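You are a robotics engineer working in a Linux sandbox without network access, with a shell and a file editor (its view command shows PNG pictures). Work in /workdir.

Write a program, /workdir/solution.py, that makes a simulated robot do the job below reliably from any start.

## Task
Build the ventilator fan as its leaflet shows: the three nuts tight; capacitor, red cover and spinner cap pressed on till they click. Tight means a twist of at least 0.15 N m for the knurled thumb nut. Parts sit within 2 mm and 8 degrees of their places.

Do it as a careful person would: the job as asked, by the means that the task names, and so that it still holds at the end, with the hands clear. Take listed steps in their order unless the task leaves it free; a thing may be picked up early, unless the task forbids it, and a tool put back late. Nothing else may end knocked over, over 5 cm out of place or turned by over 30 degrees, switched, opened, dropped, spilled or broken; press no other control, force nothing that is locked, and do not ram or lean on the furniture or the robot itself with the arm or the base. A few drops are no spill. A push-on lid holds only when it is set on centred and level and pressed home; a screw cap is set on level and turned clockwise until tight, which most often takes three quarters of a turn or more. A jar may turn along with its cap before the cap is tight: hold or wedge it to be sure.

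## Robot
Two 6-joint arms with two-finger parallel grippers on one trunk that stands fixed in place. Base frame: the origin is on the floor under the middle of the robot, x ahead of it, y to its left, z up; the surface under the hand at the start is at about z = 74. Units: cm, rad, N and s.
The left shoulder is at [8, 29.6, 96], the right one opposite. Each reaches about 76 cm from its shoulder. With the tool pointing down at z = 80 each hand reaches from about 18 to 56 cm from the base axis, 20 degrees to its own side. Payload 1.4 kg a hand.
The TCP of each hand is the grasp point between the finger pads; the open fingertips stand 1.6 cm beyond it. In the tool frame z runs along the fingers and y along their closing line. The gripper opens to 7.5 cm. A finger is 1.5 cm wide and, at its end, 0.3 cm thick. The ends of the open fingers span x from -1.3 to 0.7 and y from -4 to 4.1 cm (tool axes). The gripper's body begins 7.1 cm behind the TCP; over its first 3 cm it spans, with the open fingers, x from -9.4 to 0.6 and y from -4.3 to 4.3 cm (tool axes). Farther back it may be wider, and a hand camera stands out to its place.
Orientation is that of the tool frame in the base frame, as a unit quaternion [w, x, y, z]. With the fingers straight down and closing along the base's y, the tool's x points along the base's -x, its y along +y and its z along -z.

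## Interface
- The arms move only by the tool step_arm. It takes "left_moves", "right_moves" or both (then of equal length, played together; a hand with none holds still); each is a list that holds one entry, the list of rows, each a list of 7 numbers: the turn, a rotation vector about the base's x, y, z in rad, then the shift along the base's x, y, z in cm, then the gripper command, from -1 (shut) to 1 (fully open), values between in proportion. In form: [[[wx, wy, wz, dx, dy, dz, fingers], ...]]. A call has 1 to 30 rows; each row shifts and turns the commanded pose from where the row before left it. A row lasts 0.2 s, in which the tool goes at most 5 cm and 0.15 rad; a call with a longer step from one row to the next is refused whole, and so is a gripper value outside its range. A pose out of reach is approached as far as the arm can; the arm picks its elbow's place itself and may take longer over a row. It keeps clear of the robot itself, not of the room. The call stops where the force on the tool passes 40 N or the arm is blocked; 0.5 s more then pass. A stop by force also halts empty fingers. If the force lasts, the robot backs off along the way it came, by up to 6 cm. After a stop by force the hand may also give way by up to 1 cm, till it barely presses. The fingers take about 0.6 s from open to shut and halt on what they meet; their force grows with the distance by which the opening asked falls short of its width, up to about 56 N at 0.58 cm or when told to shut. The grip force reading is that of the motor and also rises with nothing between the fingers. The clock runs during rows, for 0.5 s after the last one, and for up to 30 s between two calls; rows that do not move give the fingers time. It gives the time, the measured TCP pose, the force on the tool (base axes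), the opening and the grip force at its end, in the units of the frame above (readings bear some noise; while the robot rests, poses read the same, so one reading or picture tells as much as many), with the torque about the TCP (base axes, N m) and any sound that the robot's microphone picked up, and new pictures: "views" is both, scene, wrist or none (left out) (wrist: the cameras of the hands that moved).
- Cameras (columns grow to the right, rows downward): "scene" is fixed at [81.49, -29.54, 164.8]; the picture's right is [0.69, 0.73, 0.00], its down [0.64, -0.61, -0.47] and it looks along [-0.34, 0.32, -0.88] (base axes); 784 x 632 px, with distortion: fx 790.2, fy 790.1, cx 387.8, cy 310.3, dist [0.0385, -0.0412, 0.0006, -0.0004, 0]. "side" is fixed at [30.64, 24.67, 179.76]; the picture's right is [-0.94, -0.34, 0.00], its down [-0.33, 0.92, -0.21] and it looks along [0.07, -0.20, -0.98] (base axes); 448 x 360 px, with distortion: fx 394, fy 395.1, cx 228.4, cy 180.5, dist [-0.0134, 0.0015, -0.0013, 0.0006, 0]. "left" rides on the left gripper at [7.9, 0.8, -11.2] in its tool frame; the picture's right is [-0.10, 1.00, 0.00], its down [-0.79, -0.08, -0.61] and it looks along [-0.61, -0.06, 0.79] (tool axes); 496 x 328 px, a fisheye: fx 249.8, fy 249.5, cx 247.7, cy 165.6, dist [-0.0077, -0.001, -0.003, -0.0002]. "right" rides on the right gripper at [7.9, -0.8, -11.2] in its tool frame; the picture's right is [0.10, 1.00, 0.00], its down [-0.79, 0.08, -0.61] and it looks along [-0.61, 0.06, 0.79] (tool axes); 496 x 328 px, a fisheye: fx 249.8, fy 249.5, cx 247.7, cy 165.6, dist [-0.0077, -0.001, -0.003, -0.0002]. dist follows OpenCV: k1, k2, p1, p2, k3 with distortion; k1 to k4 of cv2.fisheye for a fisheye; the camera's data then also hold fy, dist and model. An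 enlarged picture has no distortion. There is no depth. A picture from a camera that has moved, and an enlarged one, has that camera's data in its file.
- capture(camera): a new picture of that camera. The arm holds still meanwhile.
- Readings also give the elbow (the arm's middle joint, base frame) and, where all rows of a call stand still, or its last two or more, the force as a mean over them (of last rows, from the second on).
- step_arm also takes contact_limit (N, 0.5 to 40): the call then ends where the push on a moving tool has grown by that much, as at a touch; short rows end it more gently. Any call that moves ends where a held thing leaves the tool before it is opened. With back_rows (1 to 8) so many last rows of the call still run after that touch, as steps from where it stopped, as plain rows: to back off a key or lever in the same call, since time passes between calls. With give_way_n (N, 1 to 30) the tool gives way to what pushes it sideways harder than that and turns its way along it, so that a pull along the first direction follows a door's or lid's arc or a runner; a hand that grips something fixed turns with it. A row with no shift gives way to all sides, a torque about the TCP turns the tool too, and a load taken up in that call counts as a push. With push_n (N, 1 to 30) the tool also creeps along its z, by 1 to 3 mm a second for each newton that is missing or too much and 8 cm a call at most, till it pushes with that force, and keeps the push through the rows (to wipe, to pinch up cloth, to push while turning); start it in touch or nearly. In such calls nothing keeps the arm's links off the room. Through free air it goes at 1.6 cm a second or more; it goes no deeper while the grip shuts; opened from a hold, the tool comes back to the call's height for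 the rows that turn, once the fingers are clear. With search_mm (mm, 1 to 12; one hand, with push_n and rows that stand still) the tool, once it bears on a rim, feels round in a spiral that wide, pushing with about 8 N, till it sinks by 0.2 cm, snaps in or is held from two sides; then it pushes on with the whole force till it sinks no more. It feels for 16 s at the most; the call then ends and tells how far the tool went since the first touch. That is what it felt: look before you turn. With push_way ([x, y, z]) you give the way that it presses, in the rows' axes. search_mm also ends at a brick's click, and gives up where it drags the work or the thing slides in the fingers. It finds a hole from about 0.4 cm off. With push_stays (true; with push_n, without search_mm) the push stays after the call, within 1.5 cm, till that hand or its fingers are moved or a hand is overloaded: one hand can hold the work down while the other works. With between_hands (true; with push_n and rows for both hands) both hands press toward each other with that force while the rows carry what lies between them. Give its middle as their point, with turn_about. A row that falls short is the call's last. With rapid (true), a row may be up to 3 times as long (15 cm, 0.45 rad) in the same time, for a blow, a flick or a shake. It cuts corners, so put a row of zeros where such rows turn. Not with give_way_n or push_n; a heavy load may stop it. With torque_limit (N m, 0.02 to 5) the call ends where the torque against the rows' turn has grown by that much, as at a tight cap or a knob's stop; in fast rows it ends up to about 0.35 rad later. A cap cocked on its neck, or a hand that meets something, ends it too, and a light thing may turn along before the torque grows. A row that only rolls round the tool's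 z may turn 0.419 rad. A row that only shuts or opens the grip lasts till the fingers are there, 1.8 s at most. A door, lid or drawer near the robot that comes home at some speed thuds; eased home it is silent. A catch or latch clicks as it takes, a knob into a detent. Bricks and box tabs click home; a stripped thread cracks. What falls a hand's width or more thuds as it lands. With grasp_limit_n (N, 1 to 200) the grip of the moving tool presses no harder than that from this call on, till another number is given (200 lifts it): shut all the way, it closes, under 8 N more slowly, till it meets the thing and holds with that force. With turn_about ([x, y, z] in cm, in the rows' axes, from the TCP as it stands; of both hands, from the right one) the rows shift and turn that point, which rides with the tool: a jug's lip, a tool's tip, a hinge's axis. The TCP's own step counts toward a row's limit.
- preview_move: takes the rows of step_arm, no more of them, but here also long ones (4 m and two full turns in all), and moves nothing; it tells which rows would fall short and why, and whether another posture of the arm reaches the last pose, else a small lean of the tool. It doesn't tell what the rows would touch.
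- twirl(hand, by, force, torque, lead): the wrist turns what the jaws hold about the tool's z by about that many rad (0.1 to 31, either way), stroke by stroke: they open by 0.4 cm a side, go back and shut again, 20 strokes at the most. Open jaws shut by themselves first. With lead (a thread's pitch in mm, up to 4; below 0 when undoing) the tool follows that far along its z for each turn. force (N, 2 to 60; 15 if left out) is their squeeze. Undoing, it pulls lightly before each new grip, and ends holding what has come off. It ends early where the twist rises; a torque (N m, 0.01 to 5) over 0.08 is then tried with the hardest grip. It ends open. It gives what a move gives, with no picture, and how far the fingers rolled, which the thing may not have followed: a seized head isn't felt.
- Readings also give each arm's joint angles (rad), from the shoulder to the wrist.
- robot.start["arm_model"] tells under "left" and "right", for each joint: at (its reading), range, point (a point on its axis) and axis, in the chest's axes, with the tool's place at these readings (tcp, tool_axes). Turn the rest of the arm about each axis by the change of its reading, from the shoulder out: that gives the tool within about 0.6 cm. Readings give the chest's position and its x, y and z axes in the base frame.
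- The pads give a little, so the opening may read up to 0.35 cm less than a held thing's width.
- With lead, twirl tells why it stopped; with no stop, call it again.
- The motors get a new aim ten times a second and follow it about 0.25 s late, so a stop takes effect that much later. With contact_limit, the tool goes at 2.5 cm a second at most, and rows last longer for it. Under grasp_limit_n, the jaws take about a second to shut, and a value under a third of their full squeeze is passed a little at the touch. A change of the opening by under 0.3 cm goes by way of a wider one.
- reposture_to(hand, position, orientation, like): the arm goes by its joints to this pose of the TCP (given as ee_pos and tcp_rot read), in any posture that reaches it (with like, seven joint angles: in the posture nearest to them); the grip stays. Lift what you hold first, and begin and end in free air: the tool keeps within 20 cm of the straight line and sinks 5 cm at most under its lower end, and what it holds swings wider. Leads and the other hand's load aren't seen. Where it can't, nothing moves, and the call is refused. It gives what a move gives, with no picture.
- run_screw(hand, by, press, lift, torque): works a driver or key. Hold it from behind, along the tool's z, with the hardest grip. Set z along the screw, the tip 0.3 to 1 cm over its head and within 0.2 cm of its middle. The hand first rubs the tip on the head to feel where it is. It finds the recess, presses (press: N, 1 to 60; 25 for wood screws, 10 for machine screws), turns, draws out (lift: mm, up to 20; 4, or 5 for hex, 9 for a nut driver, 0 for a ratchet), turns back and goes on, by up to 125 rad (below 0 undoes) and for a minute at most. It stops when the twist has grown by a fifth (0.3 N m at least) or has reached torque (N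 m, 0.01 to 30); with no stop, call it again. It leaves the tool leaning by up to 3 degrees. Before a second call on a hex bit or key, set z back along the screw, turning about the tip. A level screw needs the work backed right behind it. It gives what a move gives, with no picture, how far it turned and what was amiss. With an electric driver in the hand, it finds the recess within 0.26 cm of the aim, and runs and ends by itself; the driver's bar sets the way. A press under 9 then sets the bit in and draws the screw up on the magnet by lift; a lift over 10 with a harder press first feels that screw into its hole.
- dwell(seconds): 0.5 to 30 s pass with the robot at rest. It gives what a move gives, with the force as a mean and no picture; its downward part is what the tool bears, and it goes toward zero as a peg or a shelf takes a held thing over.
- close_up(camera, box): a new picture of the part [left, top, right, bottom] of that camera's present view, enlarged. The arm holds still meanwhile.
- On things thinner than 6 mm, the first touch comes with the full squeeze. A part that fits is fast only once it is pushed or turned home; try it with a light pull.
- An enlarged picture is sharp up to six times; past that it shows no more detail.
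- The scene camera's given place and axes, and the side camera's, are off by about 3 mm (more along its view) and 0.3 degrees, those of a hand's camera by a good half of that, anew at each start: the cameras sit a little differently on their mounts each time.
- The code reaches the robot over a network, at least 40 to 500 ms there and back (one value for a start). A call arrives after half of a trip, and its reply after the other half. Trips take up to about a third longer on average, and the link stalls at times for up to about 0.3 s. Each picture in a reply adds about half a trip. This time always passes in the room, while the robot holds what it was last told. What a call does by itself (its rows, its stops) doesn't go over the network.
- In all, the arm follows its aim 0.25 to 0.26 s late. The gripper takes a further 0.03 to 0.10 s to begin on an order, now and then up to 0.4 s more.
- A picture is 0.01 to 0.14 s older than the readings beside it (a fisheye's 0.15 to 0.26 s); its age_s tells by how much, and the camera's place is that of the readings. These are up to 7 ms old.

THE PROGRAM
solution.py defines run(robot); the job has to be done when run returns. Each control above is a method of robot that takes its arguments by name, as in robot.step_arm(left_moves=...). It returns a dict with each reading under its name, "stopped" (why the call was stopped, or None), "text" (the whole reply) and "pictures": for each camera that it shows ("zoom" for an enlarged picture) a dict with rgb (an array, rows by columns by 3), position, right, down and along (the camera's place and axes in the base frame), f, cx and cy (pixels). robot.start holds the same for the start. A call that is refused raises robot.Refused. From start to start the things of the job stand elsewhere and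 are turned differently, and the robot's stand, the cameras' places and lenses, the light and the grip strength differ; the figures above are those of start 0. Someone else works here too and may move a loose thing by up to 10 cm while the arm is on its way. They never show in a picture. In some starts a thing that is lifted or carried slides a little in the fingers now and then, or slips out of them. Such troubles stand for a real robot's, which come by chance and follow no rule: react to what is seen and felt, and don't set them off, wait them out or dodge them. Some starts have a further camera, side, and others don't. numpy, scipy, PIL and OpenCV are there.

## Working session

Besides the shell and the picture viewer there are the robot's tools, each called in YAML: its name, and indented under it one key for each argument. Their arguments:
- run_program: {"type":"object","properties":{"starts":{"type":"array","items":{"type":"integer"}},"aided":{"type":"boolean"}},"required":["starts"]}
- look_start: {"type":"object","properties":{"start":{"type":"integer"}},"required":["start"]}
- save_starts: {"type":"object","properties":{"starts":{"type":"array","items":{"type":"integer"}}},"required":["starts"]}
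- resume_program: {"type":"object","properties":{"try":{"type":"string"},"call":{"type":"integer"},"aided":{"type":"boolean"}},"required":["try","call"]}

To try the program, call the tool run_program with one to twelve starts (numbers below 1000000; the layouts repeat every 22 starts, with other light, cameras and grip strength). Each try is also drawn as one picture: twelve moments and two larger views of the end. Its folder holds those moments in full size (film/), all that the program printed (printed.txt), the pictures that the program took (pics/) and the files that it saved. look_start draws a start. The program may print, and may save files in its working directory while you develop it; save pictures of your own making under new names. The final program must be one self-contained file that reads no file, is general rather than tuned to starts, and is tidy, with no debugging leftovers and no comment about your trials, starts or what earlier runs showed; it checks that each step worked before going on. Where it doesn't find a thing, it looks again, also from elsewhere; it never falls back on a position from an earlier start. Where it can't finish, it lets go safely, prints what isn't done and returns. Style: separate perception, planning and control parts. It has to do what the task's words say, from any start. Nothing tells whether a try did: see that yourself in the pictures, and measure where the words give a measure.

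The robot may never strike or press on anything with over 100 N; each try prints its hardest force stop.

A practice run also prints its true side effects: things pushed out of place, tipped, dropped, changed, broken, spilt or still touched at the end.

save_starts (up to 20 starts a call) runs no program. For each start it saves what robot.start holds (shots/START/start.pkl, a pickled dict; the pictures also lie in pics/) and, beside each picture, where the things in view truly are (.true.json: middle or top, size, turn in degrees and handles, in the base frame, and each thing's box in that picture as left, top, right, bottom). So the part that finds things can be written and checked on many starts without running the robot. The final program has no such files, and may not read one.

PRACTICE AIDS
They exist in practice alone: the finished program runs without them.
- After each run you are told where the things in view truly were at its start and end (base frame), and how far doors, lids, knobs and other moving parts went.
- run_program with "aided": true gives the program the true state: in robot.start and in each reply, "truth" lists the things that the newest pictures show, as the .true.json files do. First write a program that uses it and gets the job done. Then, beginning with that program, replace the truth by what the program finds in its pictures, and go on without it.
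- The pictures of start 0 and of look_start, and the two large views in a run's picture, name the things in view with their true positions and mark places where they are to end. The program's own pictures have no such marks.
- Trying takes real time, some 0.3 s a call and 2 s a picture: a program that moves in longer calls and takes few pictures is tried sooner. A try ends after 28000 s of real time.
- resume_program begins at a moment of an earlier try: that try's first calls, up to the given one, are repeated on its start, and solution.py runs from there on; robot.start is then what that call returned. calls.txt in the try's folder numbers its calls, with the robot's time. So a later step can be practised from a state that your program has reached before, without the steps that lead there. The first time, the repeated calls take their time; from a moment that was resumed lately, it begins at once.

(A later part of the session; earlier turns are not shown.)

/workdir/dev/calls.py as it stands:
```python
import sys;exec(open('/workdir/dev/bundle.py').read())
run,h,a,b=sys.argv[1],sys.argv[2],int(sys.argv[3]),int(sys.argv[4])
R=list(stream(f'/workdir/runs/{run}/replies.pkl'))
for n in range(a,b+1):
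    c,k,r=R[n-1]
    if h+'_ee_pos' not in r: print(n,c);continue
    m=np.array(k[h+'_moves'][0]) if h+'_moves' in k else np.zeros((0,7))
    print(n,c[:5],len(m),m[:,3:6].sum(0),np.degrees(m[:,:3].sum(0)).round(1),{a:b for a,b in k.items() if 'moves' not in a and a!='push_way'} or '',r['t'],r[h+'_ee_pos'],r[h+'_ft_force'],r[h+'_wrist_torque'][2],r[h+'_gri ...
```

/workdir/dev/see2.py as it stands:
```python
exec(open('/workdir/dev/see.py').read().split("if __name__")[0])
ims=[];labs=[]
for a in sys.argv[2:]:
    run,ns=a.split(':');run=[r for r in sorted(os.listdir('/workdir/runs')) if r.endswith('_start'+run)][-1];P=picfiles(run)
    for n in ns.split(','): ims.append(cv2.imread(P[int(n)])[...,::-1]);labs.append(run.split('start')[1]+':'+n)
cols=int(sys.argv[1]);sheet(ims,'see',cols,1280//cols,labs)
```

View /workdir/v/see.jpg

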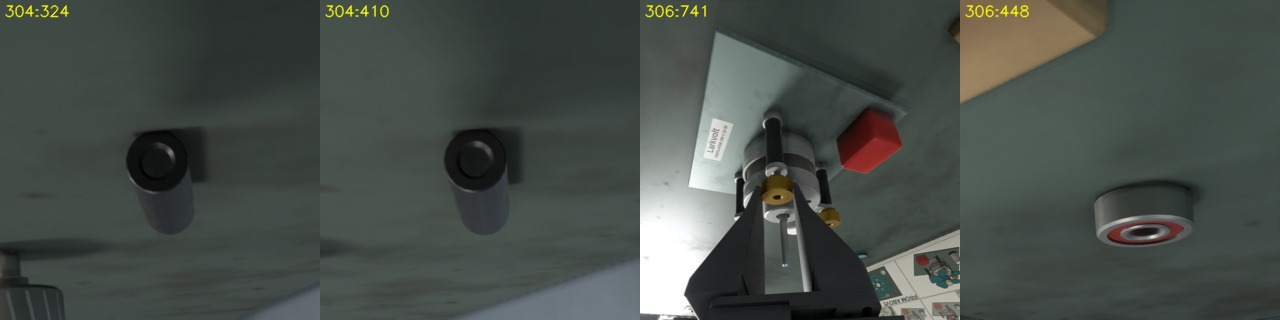

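```bash
cd /workdir && python dev/see2.py 4 321:370,379,394,397; cat src/d_parts.py
```

```text
# ======================================================================================
# Models: the fan's parts. Each has its origin in the middle of its underside
# ======================================================================================

STUDS = [4.8 * np.array([np.cos(a), np.sin(a)]) for a in np.radians([-90, 30, 150])]
CLIP, HOLDER, ROTOR_FOOT = (-6.2, -4.8), (5.8, -5.2), 1.13


def sleeve(bore, radius, low, high, colour, x=0.0, y=0.0, chamfer=0.0, **options):
    profile = [(bore, low), (radius, low), (radius, high), (bore, high)]
    if chamfer:
        profile[2:] = [(radius, high), (bore + chamfer, high), (bore, high - chamfer)]
    return Lathe(profile, colour, x, y, **options)


def ears(low, high, bore, colour):
    solids = []
    for x, y in STUDS:
        solids.append(sleeve(bore, 0.75, low, high, colour, x, y))
        solids.append(Box((1.2, 1.1, high - low), (0.8 * x, 0.8 * y, (low + high) / 2), colour,
                          np.arctan2(y, x), weight=0))
    return solids


class Kind:
    """What all things of one sort share.

    patch is what catches the eye: its colour, its width and the height of its middle. period is the turn
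    about z after which they look the same (0 for any turn). bands are the places for the fingers: the
    width there, and from which height to which. contrast is under 1 where its edges show faintly.
    """

    def __init__(self, name, solids, patch, period=0.0, bands=(), two_ended=False, contrast=1.0):
        self.name, self.solids, self.patch, self.contrast = name, solids, patch, contrast
        self.period, self.bands, self.two_ended = period, bands, two_ended
        self.outline = Body(solids).outline()
        self.height, self.radius = self.outline[:, 2].max(), norm(self.outline[:, :2]).max()
        self.middle = EZ * self.height / 2
        self.cloud = np.vstack([solid.cloud() for solid in solids])


HOLDER_BLOCK = Box((3.18, 2.2, 0.97), (*HOLDER, 1.185), "brown", bevel=0.03)
FRAME = Kind("frame", [
    Box((17, 15, 0.3), (0, 0, 0.55), "plate", bevel=0.08),
    Box((5.0, 1.6, 0.01), (0, 5.83, 0.705), "white"),
    Lathe([(2.75, 0.7), (3.34, 0.7), (3.34, 2.85), (3.03, 2.85), (3.03, 2.4), (2.75, 2.4)], "grey", blind=[0]),
    sleeve(1.54, 2.75, 0.7, 0.9, "grey", blind=[0, 1]),
    Lathe([(1.21, 0.7), (1.54, 0.7), (1.54, 1.79), (1.29, 1.79), (1.21, 1.71)], "grey", blind=[0, 1]),
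    sleeve(0.58, 1.21, 0.7, 1.2, "grey", blind=[0, 1]),
    sleeve(1.28, 1.53, 0.7, 2.1, "black", *CLIP, chamfer=0.13),
    HOLDER_BLOCK,
    Box((2.48, 1.3, 0.01), (*HOLDER, 1.675), "brown"),
    *ears(0.7, 1.4, 0.0, "grey"),
    *(Lathe([(0, 1.4), (0.22, 1.4), (0.22, 6.55), (0.1, 6.7), (0, 6.7)], "steel", *stud) for stud in STUDS),
    sleeve(0, 0.5, 0, 0.4, "grey", weight=0),
], ("grey", 6.7, 1.8), 2 * np.pi, [(6.7, 1.3, 2.85)])
BOARD = Kind("board", [
    Box((27.05, 16.25, 1.2), (0, 0, 0.6), "wood", bevel=0.1),
    sleeve(0.48, 1.58, 1.2, 2.05, "brown", 10.5),
    *(sleeve(0, 0.2, 1.2, 2.7, "steel", 5.1, y) for y in (-5.4, 0, 5.4)),
    *(sleeve(0, 0.22, 1.2, 1.7, "steel", *at) for at in ((-5.7, -5.4), (-5.7, 0), (-5.7, 5.4), (-0.3, 5.4))),
], ("wood", 20, 1.0), 2 * np.pi)
LEAFLET = Kind("leaflet", [
    Sheet([(0, -21, 0), (0, 21, 0), (15.3, 21, 25.7), (15.3, -21, 25.7), (0, -21, 0)], "white"),
    Sheet([(0, -21, 0), (19.5, -21, 0), (19.5, 21, 0), (0, 21, 0)], "white"),
], ("white", 35, 13), 2 * np.pi)
CAPACITOR = Kind("capacitor", [
    Lathe([(0, 0), (1.26, 0), (1.26, 2.1), (1.26, 3.9), (1.26, 4.83), (1.12, 5.0), (0, 5.0)],
          ["white", "blank", "print", "white", "white", "white", "white"], blind=[2, 3]),
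], ("white", 3.2, 2.5), bands=[(2.5, 2.2, 4.8)])
FUSE = Kind("fuse carrier", [
    Box((2.4, 1.2, 2.0), (0, 0, 1.0), "blank", bevel=0.1),
    Box((1.7, 0.8, 0.1), (0, 0, 1.95), "print", weight=0),
], ("white", 2.2, 1.0), np.pi, [((2.4, 1.2), 0.85, 2.0)])
COVER = Kind("red cover", [
    Box((3.9, 2.9, 3.1), (0, 0, 1.55), "red", bevel=0.25),
], ("red", 4.0, 1.55), np.pi, [((3.9, 2.9), 1.0, 2.9)])
TUBE = Kind("tube", [
    sleeve(0.27, 0.6, 0, 4.0, "black", chamfer=0.08),
], ("black", 2.0, 2.0), bands=[(1.2, 1.5, 4.0)], two_ended=True)
BEARING = Kind("bearing", [
    Lathe([(0.42, 0), (0.6, 0), (0.95, 0), (1.2, 0), (1.2, 0.75), (1.15, 0.8), (0.95, 0.8), (0.6, 0.8), (0.47, 0.8),
           (0.42, 0.75)], ["steel", "red", "steel", "steel", "steel", "steel", "red", "steel", "steel", "steel"]),
], ("red", 2.2, 0.7), bands=[(2.4, 0.3, 0.8)], two_ended=True)
STATOR = Kind("stator", [
    sleeve(1.75, 3.0, 0.78, 3.02, "steel"),
    Lathe([(1.9, 3.05), (2.6, 3.05), (2.61, 3.44), (2.5, 3.7), (2.25, 3.8), (2.0, 3.7), (1.89, 3.44)], "copper",
          smooth=range(7), blind=[0, 1]),
    sleeve(1.9, 2.6, 0, 0.75, "copper", weight=0),
], ("copper", 6.0, 3.2), bands=[(6.0, 1.6, 3.0)], two_ended=True)
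ROTOR = Kind("rotor", [
    sleeve(0, 0.39, 0, 1.46, "steel", blind=[2]),
    sleeve(0, 1.636, 1.46, 3.47, "steel"),
    sleeve(0, 0.39, 3.47, 6.27, "steel"),
    Lathe([(0, 6.27), (0.288, 6.27), (0.288, 9.9), (0.2, 10), (0, 10)], "steel"),
], ("steel", 3.3, 2.5), bands=[(0.78, 4.7, 6.2), (0.58, 6.7, 9.8)], contrast=0.7)
SPACER = Kind("nylon spacer", [
    sleeve(0.42, 0.75, 0, 1.0, "white", chamfer=0.06),
], ("white", 1.5, 0.5), bands=[(1.5, 0.25, 1.0)], two_ended=True)
SHIELD = Kind("end shield", [
    sleeve(1.2, 3.35, 0, 1.57, "grey", blind=[0, 3]),
    sleeve(0.57, 1.58, 1.57, 2.75, "grey", blind=[0]),
    *ears(1.25, 1.6, 0.28, "grey"),
], ("grey", 6.7, 1.3), 2 * np.pi / 3, [(3.16, 1.8, 2.75)])
NUT = Kind("nut", [
    Lathe([(0.26, 0), (0.7, 0), (0.7, 0.48), (1.063, 0.48), (1.063, 1.4), (0.29, 1.4), (0.26, 1.37)], "brass"),
], ("brass", 2.2, 0.9), bands=[(2.16, 0.48, 1.4)])
COLLAR = Kind("collar", [
    sleeve(0.315, 0.9, 0, 0.9, "orange", chamfer=0.05),
], ("orange", 1.8, 0.5), bands=[(1.8, 0.2, 0.9)], two_ended=True)
BLADE = [(1.3, -0.58, 0.25), (3.73, -1.73, 0.25), (4.95, -2.12, 0.25), (5.83, -1.6, 0.25), (6.2, 0, 0.7),
         (5.83, 1.6, 1.15), (4.95, 2.12, 1.15), (3.73, 1.73, 1.15), (1.3, 0.58, 1.15)]
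PROPELLER = Kind("propeller", [
    Lathe([(0.31, 0), (1.49, 0), (1.49, 2.12), (1.41, 2.2), (0.31, 2.2)], "teal"),
    *(Sheet(carry(upright(0, 0, 0, k * 2 * np.pi / 5), BLADE), "teal") for k in range(5)),
], ("teal", 11.0, 0.9), 2 * np.pi / 5, [(3.0, 1.35, 2.2)])
CAP = Kind("spinner cap", [
    Lathe([(0.3, 0.08), (0.38, 0), (1.1, 0), (1.1, 1.18), (0.92, 1.58), (0.42, 2.02), (0, 2.02), (0, 0.7), (0.3, 0.7)],
          "white", smooth=[0, 3, 4, 5], blind=[8]),
], ("white", 2.2, 0.9), bands=[(2.2, 0.25, 1.18)])


class Thing(Body):
    """One thing in the room.

    error is how far off its place may be, and rival another pose that would have looked the same.
    fitted are the parts that it bears; misses counts the failed tries to take it.
    """

    def __init__(self, kind, at, error=0.6):
        super().__init__(kind.solids, at)
        self.kind, self.error, self.fitted = kind, error, []
        self.rival, self.doubtful, self.misses = None, False, 0

    @property
    def middle(self):
        return carry(self.at, self.kind.middle)

    @property
    def tilt(self):
        return angle_between(self.at[:3, 2], EZ)

    def outline(self):
        return carry(self.at, self.kind.outline)

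    def end_for_end(self):
        """The pose in which the thing would lie the other way round."""
        across = EY if abs(self.at[2, 1]) > 0.7 else EX
        return self.at @ turned(np.eye(4), np.pi * across, self.kind.middle)

    def change_to(self, kind):
        """Makes it a thing of another kind, about the same middle."""
        self.at = self.at @ pose(None, self.kind.middle - kind.middle)
        self.kind, self.solids = kind, kind.solids

    def move_to(self, at):
        for part in self.fitted:
            part.at = at @ inverse(self.at) @ part.at
        self.at = at


class Step:
    """A part's place on the frame.

    gates are its heights where it meets what guides it in. leans are those that the hand may have, short is
    how far over its seat the fingers may leave it, and rim the opening at which they can press on its top.
    """

    def __init__(self, kind, place, gates, rim, period=0.0, leans=(0.0,), short=0.0, on_shaft=False, clicks=False):
        self.kind, self.place, self.gates = kind, pose(None, place), [gate - place[2] for gate in gates]
        self.rim, self.period, self.leans, self.short = rim, period, leans, short
        self.on_shaft, self.clicks = on_shaft, clicks
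        self.fitter, self.done = None, False


def leaflet():
    foot, shoulder, tip = ROTOR_FOOT, ROTOR_FOOT + 6.27, ROTOR_FOOT + 10
    return [
        Step(CAPACITOR, (*CLIP, 0.8), [2.1], 0.6, clicks=True),
        Step(FUSE, (*HOLDER, 1.1), [1.67], 0.2, np.pi),
        Step(COVER, (*HOLDER, 0.7), [3.1, 1.67], 1.0, np.pi, clicks=True),
        *(Step(TUBE, (*stud, 1.4), [6.7], 0.7, short=0.5) for stud in STUDS),
        Step(BEARING, (0, 0, 1.2), [1.79], 1.5, short=0.5),
        Step(STATOR, (0, 0, 1.62), [2.85, 2.07], 4.3),
        Step(ROTOR, (0, 0, foot), [3.98, 3.2, 2.0], 0.1, leans=degrees(-35, 55)),
        Step(SPACER, (0, 0, foot + 3.47), [tip, shoulder], 1.0, short=1.0, on_shaft=True),
        Step(BEARING, (0, 0, foot + 4.47), [tip, shoulder], 1.5, short=0.5, on_shaft=True),
        Step(SHIELD, (0, 0, 4.17), [tip - 1.4, 5.45], 2.0, 2 * np.pi / 3, on_shaft=True),
        *(Step(NUT, (*stud, 5.77), [6.7], 1.2) for stud in STUDS),
        Step(COLLAR, (0, 0, shoulder), [tip], 1.0, short=0.5, on_shaft=True),
        Step(PROPELLER, (0, 0, shoulder + 0.9), [tip], 1.6, on_shaft=True),
        Step(CAP, (0, 0, shoulder + 3.1), [tip], 0.9, on_shaft=True, clicks=True),
    ]


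KIT = [BOARD, FRAME] + [step.kind for step in leaflet()]
```

View /workdir/v/see.jpg

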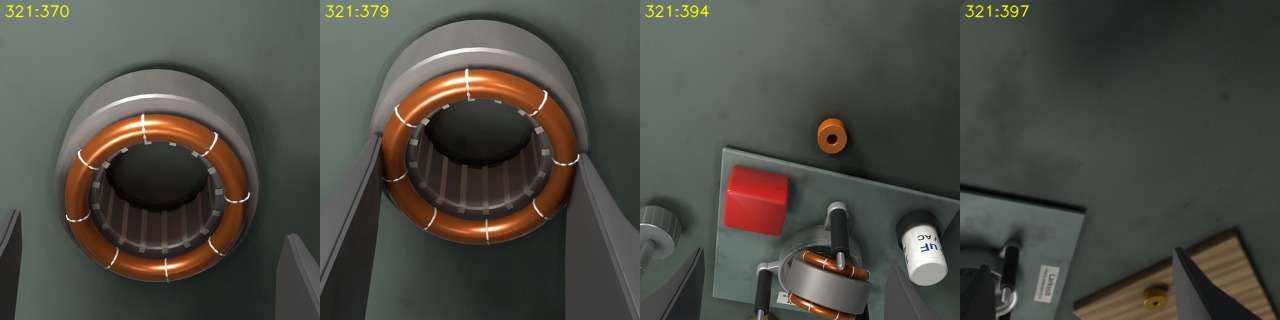

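```bash
cd /workdir && for k in 311 318 319 320 322 323 325 326 327 328; do f=runs/021_start$k/trace.txt; echo "$k snaps $(grep -c 'heard: snap\|heard:.*click' $f) pops $(grep -c 'heard:.*pop' $f) thud $(grep -c thud $f) nuts: $(grep 'turn ' $f | grep True | awk '{for(i=1;i<=NF;i++) if($i=="turns") printf "%s ", $(i+1)}') press_home $(grep -c press_home $f) sweeps $(grep -c ' sweep' $f) hover $(grep -c hover $f) cpu $(grep DONE $f | tail -1 | awk '{print $NF}')"; done; grep -n -B12 -A8 "passed its limit" runs/021_start311/trace.txt | cut -c1-200
```

```text
311 snaps 3 pops 0 thud 0 nuts: 5.95 6.09 6.10 5.97 6.09 6.11 6.08 6.09  press_home 0 sweeps 2 hover 16 cpu 127
318 snaps 3 pops 0 thud 0 nuts: 5.96 6.08 6.10 5.96 6.09 6.10 6.09 6.10  press_home 0 sweeps 2 hover 16 cpu 110
319 snaps 3 pops 0 thud 0 nuts: 5.96 6.08 6.09 5.96 6.09 6.11 6.06 6.10 6.11  press_home 1 sweeps 2 hover 10 cpu 93
320 snaps 3 pops 0 thud 0 nuts: 5.96 6.07 6.09 6.09 6.10 5.96 6.10 6.12  press_home 0 sweeps 2 hover 10 cpu 101
322 snaps 3 pops 0 thud 0 nuts: 5.97 6.08 6.08 6.06 6.09 6.10 5.97 6.09 6.10  press_home 2 sweeps 2 hover 23 cpu 155
323 snaps 3 pops 0 thud 0 nuts: 5.80 6.08 6.09 6.10 5.96 6.14 6.15 6.09 6.10  press_home 0 sweeps 2 hover 12 cpu 129
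325 snaps 3 pops 0 thud 0 nuts: 6.08 6.09 5.96 6.09 6.10 5.96 6.10 6.10  press_home 0 sweeps 2 hover 20 cpu 122
326 snaps 3 pops 0 thud 0 nuts: 5.95 6.08 6.09 5.96 6.10 6.11 6.09 6.11  press_home 1 sweeps 3 hover 44 cpu 200
327 snaps 3 pops 0 thud 0 nuts: 6.05 6.08 6.09 5.96 6.09 6.10 5.95 6.09 6.11  press_home 0 sweeps 2 hover 10 cpu 96
328 snaps 3 pops 0 thud 0 nuts: 5.96 6.09 6.10 5.79 6.06 6.09 6.10 5.96 6.09 6.10  press_home 0 sweeps 2 hover 17 cpu 111
163-234 371    lower 1.67 -> True
164-234 371      h 1.46 F [-0.4, -0.6, 0.8]
165-234 371   pass_gate 0.97 0.00
166-235 373    close_in 1 [0.1  0.06 0.22] 0.1
167-236 374     lower 0.52 -> True
168-236 374       h 0.28 F [-0.7, -0.8, 0.2]
169-236 374     push 14 2.40
170-237 377      !! step_arm None heard: snap
171-238 379       z 77.30 F [1.8, 1.0, 7.7]
172-238 379    press_in -> True
173-238 379  let_go R
174-239 380   unload 1 F [-0.1, 1.4, 3.2]
175:240 381   !! step_arm stopped in row 1 (right hand): the force on the tool passed its limit at 40 N (the readings are from after the stop); the commanded pose is now the measured one
176-242 383    fit frame s0.47 sh0.79 d [ 0.   -0.09  0.03] [ 0.   0.  -0.1] chi0
177-243 383    fit red cover s0.63 sh1.00 d [ 0.05 -0.02  0.05] [-1.6  1.2 -0. ] chi1
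178-243 383   misfit -> 0.05 0.03
179-243 383  secure -> True
180-243 383 DONE red cover cpu 62
181-243 383 fit
182-243 383  take Fitting L tube[43.9  1.1 74. ] cost 0.5 tilt0 w1.2 o2.8
183-246 393   fit tube s0.51 sh1.00 d [ 0.13 -0.57  0.01] [0.1 0.3 0. ] chi1
```

```bash
cd /workdir && python dev/calls.py 021_start311 right 233 243 2>&1 | cut -c1-220; sed -n 135,163p runs/021_start311/trace.txt | cut -c1-160; grep -v "fit \|close_in\|lower\| h [0-9-]\|turn \|pass_gate\|misfit\|secure\|unload\|let_go\|held w" runs/021_start326/trace.txt | cut -c1-150 | head -150
```

```text
233 step_ 3 [-0.05  0.01 -0.51] [-0.  0.  0.]  369.9 [39.61, 2.65, 79.64] [0.7, -0.8, 0.3] 0.05 2.81 
234 step_ 4 [-0.   -0.   -1.33] [-0.  0.  0.]  371.4 [39.67, 2.69, 78.49] [-0.4, -0.6, 0.8] 0.0 2.81 
235 step_ 3 [-0.03 -0.07 -0.19] [-0.1  0.1 -0. ]  372.6 [39.55, 2.57, 78.13] [-0.3, -0.6, 0.5] -0.01 2.81 
236 step_ 3 [-0.   -0.   -1.05] [-0.  0.  0.]  373.8 [39.58, 2.65, 77.37] [-0.7, -0.8, 0.2] 0.03 2.81 
237 step_ 12 [0. 0. 0.] [0. 0. 0.] {'push_n': 14} 376.8 [39.5, 2.74, 76.95] [-4.3, -5.6, 11.3] 0.07 2.81 
238 step_ 10 [0. 0. 0.] [0. 0. 0.] {'push_n': 1} 379.4 [39.62, 2.67, 77.03] [1.8, 1.0, 7.7] 0.03 2.81 
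239 step_ 2 [0.  0.  0.4] [0. 0. 0.]  380.5 [39.67, 2.59, 77.09] [-0.1, 1.4, 3.2] 0.03 2.81 
240 step_ 2 [0. 0. 0.] [0. 0. 0.]  381.4 [39.3, 2.4, 76.56] [0.6, 0.4, -0.5] 0.03 4.42 stopped in row 1 (right hand): the force on the tool passed its limit at 40 N (the readings are from after the stop); the commanded p
241 step_ 6 [0.44 0.1  4.66] [ 1.  -0.8 -0.2]  383.3 [39.68, 2.68, 80.51] [-5.1, -7.0, -0.5] 0.03 4.42 
242 close_up
243 close_up
195 318   fit fuse carrier s0.55 sh1.00 d [-0.13 -0.29  0.02] [ 0.  -0.   1.1] chi0
199 324   close_in 4 [ 0.03 -0.02 -0.04] 0.5
202 326   fit fuse carrier s0.45 sh0.53 d [ 0.04 -0.05  0.04] [ 0.1 -0.  -0. ] chi0
202 326  held w1.13 [ 0.1  -0.   -0.    0.   -0.   -0.01]
202 326  set_in Fitting L carrier[38.8 15.2 76.4] cost 1.8 tilt0 w1.2 o2.8
203 331   pass_gate 0.57 -0.00
204 331    fit fuse carrier s0.51 sh0.54 d [ 0.02  0.03 -0.02] [-0.1 -0.1 -0. ] chi0
205 331    fit frame s0.48 sh0.66 d [-0.14  0.35 -0.04] [-0.1 -0.1 -0.1] chi3
210 338    close_in 5 [-0.1   0.05 -0.04] 0.3
211 339    lower -0.00 -> True
211 339      h 0.03 F [0.3, 0.6, 2.2]
211 339  let_go L
214 342    fit frame s0.48 sh0.63 d [-0.06  0.02  0.04] [-0. -0.  0.] chi0
215 342    fit fuse carrier s0.49 sh0.67 d [ 0.03 -0.02  0.06] [ 0.8 -0.4 -1. ] chi1
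215 342   misfit -> 0.06 0.02
215 342  secure -> True
215 342 DONE fuse carrier cpu 61
215 342 fit
215 342  take Fitting R cover[ 47.4 -28.9  73.9] cost 0.4 tilt0 w2.9 o4.5
218 351   fit red cover s0.58 sh1.00 d [0.11 0.11 0.06] [-0.1 -0.  -0.7] chi0
223 357   close_in 5 [ 0.07 -0.01 -0.01] 0.0
226 359   fit red cover s0.62 sh0.87 d [-0.14 -0.08  0.11] [-1.3  2.   0.1] chi2
226 359  held w2.81 [ 0.   -0.11 -0.1   0.   -0.04 -0.  ]
226 359  set_in Fitting R cover[ 47.4 -28.8  74.8] cost 0.4 tilt0 w2.9 o4.5
227 364   pass_gate 2.40 1.67
228 364    fit red cover s0.61 sh0.87 d [ 0.   -0.01  0.03] [ 0.3 -0.1 -0.2] chi0
229 364    fit frame s0.48 sh0.82 d [ 0.3   0.13 -0.02] [ 0. -0. -0.] chi1
233 370    close_in 4 [0.05 0.   0.1 ] 0.0
234 371    lower 1.67 -> True
0 0 survey
12 4 room frame[47.2 -3.9 74. ] board[53.4 16.  73.9] leaflet[72.8 -7.5 74. ] propeller[64.9 -5.  74. ] shield[ 50.5 -29.7  74. ] stator[ 33.2 -34.9  
12 4 sweep [frame]
12 4 calibrate L
21 41 calibrate R
30 60 sweep [board,frame,capacitor,fuse carrier,red cover,tube,tube,tube,bearing,stator,rotor,nylon spacer,bearing,end shield,nut,nut,nut,collar,prope
30 60  reconsider rotor[49.6 28.1 74. ]
30 60   hover [49.64 28.15 79.  ] 22 0.00
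34 67   search L [49.64 28.15 79.  ] 9.64 [rotor] -> [rotor[49.7 28.2 74. ]]
34 67   hover [49.74 28.25 79.  ] 22 0.90
36 76  reconsider cap[34.1 19.4 74. ]
36 76   hover [34.08 19.38 75.01] 22 0.00
40 79   search L [34.08 19.38 75.01] 5.11 [spinner cap] -> [cap[34.2 19.5 74. ]]
40 79  reconsider tube[56.6  7.3 74.6] T90
40 79   hover [56.54  5.28 74.6 ] 22 0.00
43 84   search L [56.54  5.28 74.6 ] 5.60 [tube] -> [tube[56.5  7.  74.6] T90]
43 84   hover [56.41  5.01 74.59] 22 0.90
47 89   search L [56.41  5.01 74.59] 5.60 [tube] -> [tube[56.2  3.3 74.7] T67]
47 89   hover [55.72  5.06 75.51] 22 -0.90
52 96   search L [55.72  5.06 75.51] 5.60 [tube] -> [tube[56.6  7.3 74.6] T90,tube[48.1  8.7 75.8] T90]
52 96  reconsider tube[48.1  8.7 75.8] T90
52 96   hover [50.09  8.7  75.8 ] 22 0.00
55 102   search L [50.09  8.7  75.8 ] 5.60 [tube] -> []
58 102   search L [50.09  8.7  75.8 ] 13 [tube] -> [tube[53.9 -9.3 76.3] T90]
58 102   hover [51.93 -8.93 76.29] 22 0.90
62 115   search R [51.93 -8.93 76.29] 5.60 [tube] -> []
66 115   search R [51.93 -8.93 76.29] 13 [tube] -> [tube[ 51.5 -10.2  76. ] T33,tube[56.   2.8 74.9] T23]
66 115   hover [ 51.76 -11.26  77.7 ] 22 -0.90
69 123   search R [ 51.76 -11.26  77.7 ] 5.60 [tube] -> []
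72 123   search R [ 51.76 -11.26  77.7 ] 13 [tube] -> [tube[56.3  3.6 74.4] T34]
72 123  hover [68.42 17.16 74.  ] 28
75 135  search L [68.42 17.16 74.  ] 12 [board,frame,capacitor,fuse carrier,red cover,tube,tube,tube,bearing,stator,rotor,nylon spacer,bearing,end shi
75 135  reconsider tube[56.   2.8 74.9] T23
75 135   hover [55.37  2.36 76.77] 22 0.00
77 139   search L [55.37  2.36 76.77] 5.60 [tube] -> []
81 139   search L [55.37  2.36 76.77] 13 [tube] -> [tube[50.2 -9.4 76.3] T89,tube[52.6 -9.4 76.2] T60]
81 139   hover [52.21 -9.66 76.29] 22 0.90
85 152   search R [52.21 -9.66 76.29] 5.60 [tube] -> []
86 152  reconsider tube[52.6 -9.4 76.2] T60
86 152   hover [51.24 -8.34 77.16] 22 0.00
88 156   search R [51.24 -8.34 77.16] 5.60 [tube] -> []
90 156   search R [51.24 -8.34 77.16] 13 [tube] -> []
90 156   hover [51.24 -8.34 77.16] 22 0.90
92 162   search R [51.24 -8.34 77.16] 5.60 [tube] -> []
94 162   search R [51.24 -8.34 77.16] 13 [tube] -> []
94 162  hover [68.65 -0.84 74.  ] 28
96 170  search R [68.65 -0.84 74.  ] 12 [board,frame,capacitor,fuse carrier,red cover,tube,tube,tube,bearing,stator,rotor,nylon spacer,bearing,end shi
96 170  hover [68.2  34.16 74.  ] 28
99 180  search L [68.2  34.16 74.  ] 12 [board,frame,capacitor,fuse carrier,red cover,tube,tube,tube,bearing,stator,rotor,nylon spacer,bearing,end shi
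99 180  hover [49.42 16.91 74.  ] 28
102 184  search L [49.42 16.91 74.  ] 12 [board,frame,capacitor,fuse carrier,red cover,tube,tube,tube,bearing,stator,rotor,nylon spacer,bearing,end sh
102 184  reconsider tube[40.8 24.5 74.6] T89
102 184   hover [40.69 26.54 74.6 ] 22 0.00
105 187   search L [40.69 26.54 74.6 ] 5.60 [tube] -> [tube[40.6 28.8 74.6] T90]
105 187   hover [40.62 26.78 74.6 ] 22 0.90
109 192   search L [40.62 26.78 74.6 ] 5.60 [tube] -> [tube[40.7 28.6 74.6] T90]
109 192 ROOM frame[47.3 -3.9 74. ] board[53.4 15.8 74. ] leaflet[72.8 -7.5 74. ] propeller[64.9 -5.  74. ] shield[ 50.5 -29.7  74. ] stator[ 33.2 -34.
109 192 site_frame
109 192  take Siting R frame[47.3 -3.9 74. ] cost 0.4 tilt9 w6.7 o7.5
119 211  put_down R [33. -4. 74.]
127 223 fit
127 223  take Errand R capacitor[ 60.5 -17.6  74. ] cost 0.8 tilt25 w2.5 o4.1
139 239  put_down R [ 38.  -24.5  74. ]
148 252  take Fitting R capacitor[ 37.9 -24.7  74. ] cost 0.0 tilt0 w2.5 o4.1
159 265  set_in Fitting R capacitor[ 37.7 -24.8  75.4] cost 0.1 tilt0 w2.5 o4.1
167 276     push 14 2.40
168 279      !! step_arm None heard: snap
169 281       z 78.43 F [-0.4, 0.8, 7.8]
169 281    press_in -> True
175 286 DONE capacitor cpu 80
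175 286 fit
175 286  take Fitting L carrier[41.6 21.3 75.1] cost 1.9 tilt0 w2.4 o4.0
178 294   SETBACK the fuse carrier is not where it was
178 294 recover 
179 297  find_frame False
179 297 fit
179 297  reconsider carrier[41.6 21.3 75.1]
179 297   hover [41.64 21.34 76.14] 22 0.00
184 299   search L [41.64 21.34 76.14] 5.26 [fuse carrier] -> [carrier[45.1 16.8 75.1]]
184 299   hover [45.11 16.78 76.13] 22 0.90
186 304  take Fitting L carrier[45.  16.5 75.1] cost 1.9 tilt0 w2.4 o4.0
195 315  set_in Fitting L carrier[45.  16.6 76.4] cost 2.0 tilt0 w2.4 o4.0
204 331     wiggle 6
209 338 DONE fuse carrier cpu 84
209 338 fit
209 338  take Errand R cover[ 66.9 -28.1  73.9] cost 1.4 tilt40 w2.9 o4.5
221 357  put_down R [ 44.   -39.5   73.85]
229 369  take Fitting R cover[ 44.2 -39.6  73.9] cost 0.4 tilt0 w2.9 o4.5
240 383  set_in Fitting R cover[ 43.9 -39.5  75. ] cost 0.5 tilt0 w2.9 o4.5
251 397     push 14 2.40
252 400      !! step_arm None heard: snap
253 403       z 77.28 F [-1.4, 0.0, 6.6]
253 403    press_in -> True
258 407 DONE red cover cpu 87
258 407 fit
258 407  take Errand R tube[ 63.9 -13.9  74. ] cost 1.1 tilt34 w1.2 o2.8
270 423  put_down R [ 41.  -21.5  74. ]
279 435  take Fitting R tube[ 41.2 -21.5  74. ] cost 0.3 tilt0 w1.2 o2.8
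290 449  set_in Fitting R tube[ 40.7 -21.7  75.4] cost 0.3 tilt0 w1.2 o2.8
307 469 DONE tube cpu 90
307 469 fit
307 469  take Moving L tube[40.7 28.6 74.6] T90 cost 1.4 tilt0 w1.2 o2.8
316 490  put_down L [39.07 31.99 74.63]
324 503  take Errand L tube[39.1 32.1 74.6] T90 cost 2.3 tilt54 w1.2 o2.8
336 520  put_down L [41.  32.5 74. ]
346 535  take Fitting L tube[41.1 32.4 74. ] cost 0.2 tilt0 w1.2 o2.8
357 551  set_in Fitting L tube[40.9 32.4 75.4] cost 0.3 tilt0 w1.2 o2.8
367 566     wiggle 6
368 569     wiggle 9
374 577     wiggle 6
375 580     wiggle 9
381 588     wiggle 6
382 591     wiggle 9
400 612 DONE tube cpu 101
400 612 fit
400 612  take Moving R tube[ 50.7 -10.   76.2] T89 cost 2.2 tilt0 w4.0 o5.6
403 630   SETBACK the tube is not where it was
403 630 recover 
404 636  find_frame False
404 636 fit
404 636  reconsider tube[ 50.7 -10.   76.2] T89
404 636   hover [ 52.71 -10.31  76.26] 22 0.00
406 641   search R [ 52.71 -10.31  76.26] 5.60 [tube] -> []
408 641   search R [ 52.71 -10.31  76.26] 13 [tube] -> []
408 641   hover [ 52.71 -10.31  76.26] 22 0.90
410 647   search R [ 52.71 -10.31  76.26] 5.60 [tube] -> []
413 647   search R [ 52.71 -10.31  76.26] 13 [tube] -> []
413 647  survey
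424 654  room leaflet[72.8 -7.5 74. ] propeller[64.9 -5.  74. ] shield[ 50.5 -29.7  74. ] stator[ 33.2 -34.9  74. ] spacer[ 48.7 -16.4  74. ] collar[6
424 654  sweep [tube]
424 654   hover [49.66 -1.08 74.  ] 28
426 661   search R [49.66 -1.08 74.  ] 12 [tube] -> []
426 661   hover [ 49.9  -20.08  74.  ] 28
428 665   search R [ 49.9  -20.08  74.  ] 12 [tube] -> []
428 665   hover [68.65 -0.84 74.  ] 28
430 668   search R [68.65 -0.84 74.  ] 12 [tube] -> []
430 668   hover [ 68.9  -19.83  74.  ] 28
432 672   search R [ 68.9  -19.83  74.  ] 12 [tube] -> []
432 672   hover [30.66 -1.33 74.  ] 28
434 676   search R [30.66 -1.33 74.  ] 12 [tube] -> []
434 676   hover [ 30.91 -20.33  74.  ] 28
436 680   search R [ 30.91 -20.33  74.  ] 12 [tube] -> []
436 680   hover [49.42 16.91 74.  ] 28
440 688   search L [49.42 16.91 74.  ] 12 [tube] -> [tube[64.8 16.4 75.8] T89]
440 688   reconsider tube[64.8 16.4 75.8] T89
440 688    hover [64.76 14.39 75.85] 22 0.00
443 692    search L [64.76 14.39 75.85] 5.60 [tube] -> []
445 692    search L [64.76 14.39 75.85] 13 [tube] -> []
445 692    hover [64.76 14.39 75.85] 22 0.90
448 698    search L [64.76 14.39 75.85] 5.60 [tube] -> []
```

```bash
cd /workdir && cat src/f_calibration.py | sed -n 95,200p; cat dev/ed.py; grep -n "def camera_pose" -A5 src/*.py; grep -n "class View" -A60 src/e_fitting.py | head -90
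```

```text
    return spread_of([error, error, 0.25], 0.2, pivot=pivot)


def model_noise(thing, eye):
    """The error that a model's own flaws leave in a fitted pose."""
    sight = thing.middle - eye
    flaw = 0.015 / max(thing.kind.radius, thing.kind.height / 3)
    axes = rot(swing(EZ, unit(sight)))
    return spread_of([0.02, 0.02, flaw * norm(sight)], flaw, axes, thing.middle - thing.at[:3, 3])


def locate(calibration, shot, thing, opening, others, least, again):
    """Corrects a thing's pose, and the calibration, from a hand's picture. It tells whether the thing is there."""
    picture, q = shot
    if thing.rival is not None:
        def misfit(at):
            seen = sight(calibration, shot, Body(thing.solids, at), resting_spread(thing), opening, others)
            return norm(offset_between(at, seen.at)[:3]) - 6 * seen.score
        thing.at, thing.rival = min((thing.at, thing.rival), key=misfit), None
    if not again:
        calibration.regard(thing.at, resting_spread(thing))
    noise = model_noise(thing, picture["position"]) + again * spread_of(0.06, 0.002)
    camera, expected, spread = calibration.expect(q, noise)
    others = [gripper_body(calibration.tool(q), opening), *others]
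    fit = search_pose(View(picture, camera), Body(thing.solids, expected), spread, others)
    offset = offset_between(expected, fit.at)
    faint = fit.score < least * thing.kind.contrast or fit.share < (0.03 if thing.fitted else 0.15)
    if faint or offset @ np.linalg.solve(spread, offset) > 40:
        return False
    thing.move_to(calibration.learn(q, camera, fit, noise))
    thing.error = 0.25
    return True


def sight(calibration, shot, body, spread, opening, others):
    """Fits a body to a hand's picture and leaves the calibration as it is."""
    picture, q = shot
    tool = calibration.tool(q)
    return search_pose(View(picture, tool @ calibration.lens()), body, spread, [gripper_body(tool, opening), *others])


def label_shows(view, at):
    """Whether the red print is seen on top of a fuse carrier at a pose."""
    pixels = view.project(carry(at, pixel_grid([-0.85, -0.4], [0.85, 0.4], 30) @ [EX, EY] + FUSE.height * EZ))
    columns, rows = np.clip(pixels, 0, view.size - 1).astype(int).T
    red, green, _ = np.log(view.rgb[rows, columns] + 12.0).T
    return np.ptp(np.percentile(red - green, [30, 94])) > 0.3


def misfit_of(calibration, shot, part, opening, others):
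    """How far over its pose a fitted part is seen, and its tilt; None if it is not seen there."""
    spread = spread_of([0.08, 0.08, 0.4], [0.06, 0.06, 0.03], pivot=part.kind.middle)
    view = View(shot[0], calibration.tool(shot[1]) @ calibration.lens())
    for spin in degrees(0, 66, 6) if part.kind is PROPELLER else [0]:
        fit = sight(calibration, shot, Body(part.solids, part.at @ upright(0, 0, 0, spin)), spread, opening, others)
        seen = Thing(part.kind, fit.at)
        height = seen.middle[2] - part.middle[2]
        if fit.score > 0.17 and height > -0.45 and (part.kind is not FUSE or label_shows(view, fit.at)):
            return height, seen.tilt
    return None


def fit_held(view, thing, expected, tool, across, others):
    """Fits a thing that should lie so in the fingers. It may be off by across towards one of them.

    It may lie a little off across the line of sight or, if that does not match, have slid up or down.
    A round thing may have spun about its axis. The faint edges of a white thing tell little about depth.
    """
    kind, pinch = thing.kind, carry(tool, EZ)
    depth, swivel = (0.04, 0.025) if kind.patch[0] == "white" else (0.12, 0.06)
    spins = [0, -0.07, 0.07] if kind.period and np.isscalar(kind.bands[0][0]) else [0]
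    best, best_merit = None, 0.0
    for slide, swivel in ((0.15 * unit(np.cross(tool[:3, 1], pinch - view.eye)), swivel), (0.5 * EZ, 0.2)):
        spread = spread_of([depth, across, depth], [0.01, swivel, 0.01 + max(spins)], tool[:3, :3],
                           pinch - expected[:3, 3])
        spread[:3, :3] += np.outer(slide, slide)
        handicap = 1.25 if best else 1.0
        for spin, part in itertools.product(spins, np.linspace(-2.5, 2.5, 9)):
            start = Body(thing.solids, shifted(expected, part * slide) @ upright(0, 0, 0, spin))
            fit = (fit_pose if part else search_pose)(view, start, spread, others)
            offset = offset_between(expected, fit.at)
            merit = fit.score / (1 + offset @ np.linalg.solve(spread, offset) / 40) / handicap
            if best is None or merit > best_merit:
                best, best_merit = fit, merit
        if best.score > 0.35:
            break
    return best


def locate_held(calibration, shot, thing, hold, centre, opening, others):
    """The tool's pose in the frame of the thing that it holds; None if the picture does not show it.

    centre is a point of the thing that lies midway between the fingers. The shaded side of a white thing
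    looks like a finger, so such a thing is taken to lie where others did.
    """
    picture, q = shot
    tool, white = calibration.tool(q), thing.kind.patch[0] == "white"
    off_middle = np.median(calibration.midlines or 0) - carry(inverse(hold), centre)[1]
    expected = shifted(tool @ inverse(hold), off_middle * tool[:3, 1])
    fit = fit_held(View(picture, tool @ calibration.lens()), thing, expected, tool,
                   0.01 if white and calibration.midlines else 0.1, [gripper_body(tool, opening), *others])
    if fit.score > 0.3 and not white:
        calibration.midlines.append(carry(inverse(tool) @ fit.at, centre)[1])
    return inverse(fit.at) @ tool if fit.score > 0.17 else None


def sub(path, old, new, count=1):
    path='/workdir/src/'+path if '/' not in path else path
    s=open(path).read(); assert old in s,(path,old); open(path,'w').write(s.replace(old,new,count))
def between(path, a, b, new):
    path='/workdir/src/'+path if '/' not in path else path
    s=open(path).read(); i=s.index(a); j=s.index(b,i) if b else len(s); open(path,'w').write(s[:i]+new+s[j:])
G,H,I,J,D,F,E_='g_finding.py','h_planning.py','i_arm.py','j_job.py','d_parts.py','f_calibration.py','e_fitting.py'
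src/e_fitting.py:71:def camera_pose(picture):
src/e_fitting.py-72-    axes = np.column_stack([picture["right"], picture["down"], picture["along"]])
src/e_fitting.py-73-    return pose(Rotation.from_matrix(axes).as_matrix(), picture["position"])
src/e_fitting.py-74-
src/e_fitting.py-75-
src/e_fitting.py-76-class Edges:
5:class View:
6-    """An undistorted picture and the pose of its camera (x right, y down, z along the view)."""
7-
8-    def __init__(self, picture, at=None):
9-        self.rgb, self.f = picture["rgb"], picture["f"]
10-        self.centre = np.array([picture["cx"], picture["cy"]])
11-        self.size = np.array(self.rgb.shape[1::-1])
12-        self.at = camera_pose(picture) if at is None else at
13-        self.tensors = {}
14-
15-    @property
16-    def eye(self):
17-        return self.at[:3, 3]
18-
19-    def project(self, points):
20-        local = (np.asarray(points, float) - self.eye) @ self.at[:3, :3]
21-        return self.f * local[..., :2] / np.maximum(local[..., 2:], 1e-3) + self.centre
22-
23-    def rays(self, pixels):
24-        flat = (np.asarray(pixels, float) - self.centre) / self.f
25-        return unit(flat @ self.at[:3, :2].T + self.at[:3, 2])
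26-
27-    def at_height(self, pixels, z):
28-        rays = self.rays(pixels)
29-        return self.eye + rays * ((z - self.eye[2]) / rays[..., 2:])
30-
31-    def shows(self, pixels, margin=3):
32-        return ((pixels >= margin) & (pixels < self.size - 1 - margin)).all(-1)
33-
34-    def scale(self, point):
35-        """Pixels for each cm at a point."""
36-        return self.f / max((point - self.eye) @ self.at[:3, 2], 1.0)
37-
38-    def around(self, pixel, half, most=np.inf):
39-        """The part of the view round a pixel, made smaller where it would be over so many pixels wide."""
40-        low = np.clip(np.round(pixel - half), 0, self.size - 32).astype(int)
41-        (left, top), (right, bottom) = low, np.maximum(pixel + half, low + 32).astype(int)
42-        scale = min(1.0, most / (2 * half))
43-        rgb = cv2.resize(self.rgb[top:bottom, left:right], None, fx=scale, fy=scale, interpolation=cv2.INTER_AREA)
44-        cx, cy = (self.centre - low + 0.5) * scale - 0.5
45-        return View({"rgb": rgb, "f": self.f * scale, "cx": cx, "cy": cy}, self.at)
46-
47-    def tensor(self, blur):
48-        """The structure tensor of the colour gradients, and the brightness around."""
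49-        if blur not in self.tensors:
50-            image = cv2.GaussianBlur(self.rgb.astype(np.float32), (0, 0), blur)
51-            grey = cv2.transform(image, np.full((1, 3), 1 / 3))
52-            image = cv2.transform(image, 1.8 * np.eye(3) - 0.8 / 3)
53-            gx, gy = (cv2.Sobel(image, cv2.CV_32F, *d, scale=blur / 8) for d in ((1, 0), (0, 1)))
54-            products = [cv2.transform(p, np.full((1, 3), 1 / 3)) for p in (gx * gx, gx * gy, gy * gy)]
55-            self.tensors[blur] = cv2.merge(products + [cv2.GaussianBlur(grey, (0, 0), 2 * blur) + 24])
56-        return self.tensors[blur]
57-
58-    def edge_strength(self, pixels, normals, blur):
59-        """The step in colour across the normals, and its worth from 0 to 1.
60-
61-        pixels has one row of places for each normal.
62-        """
63-        pixels = pixels.astype(np.float32)
64-        xx, xy, yy, level = cv2.split(cv2.remap(self.tensor(blur), pixels, None, cv2.INTER_LINEAR))
65-        nx, ny = normals.astype(np.float32).T[..., None]
```

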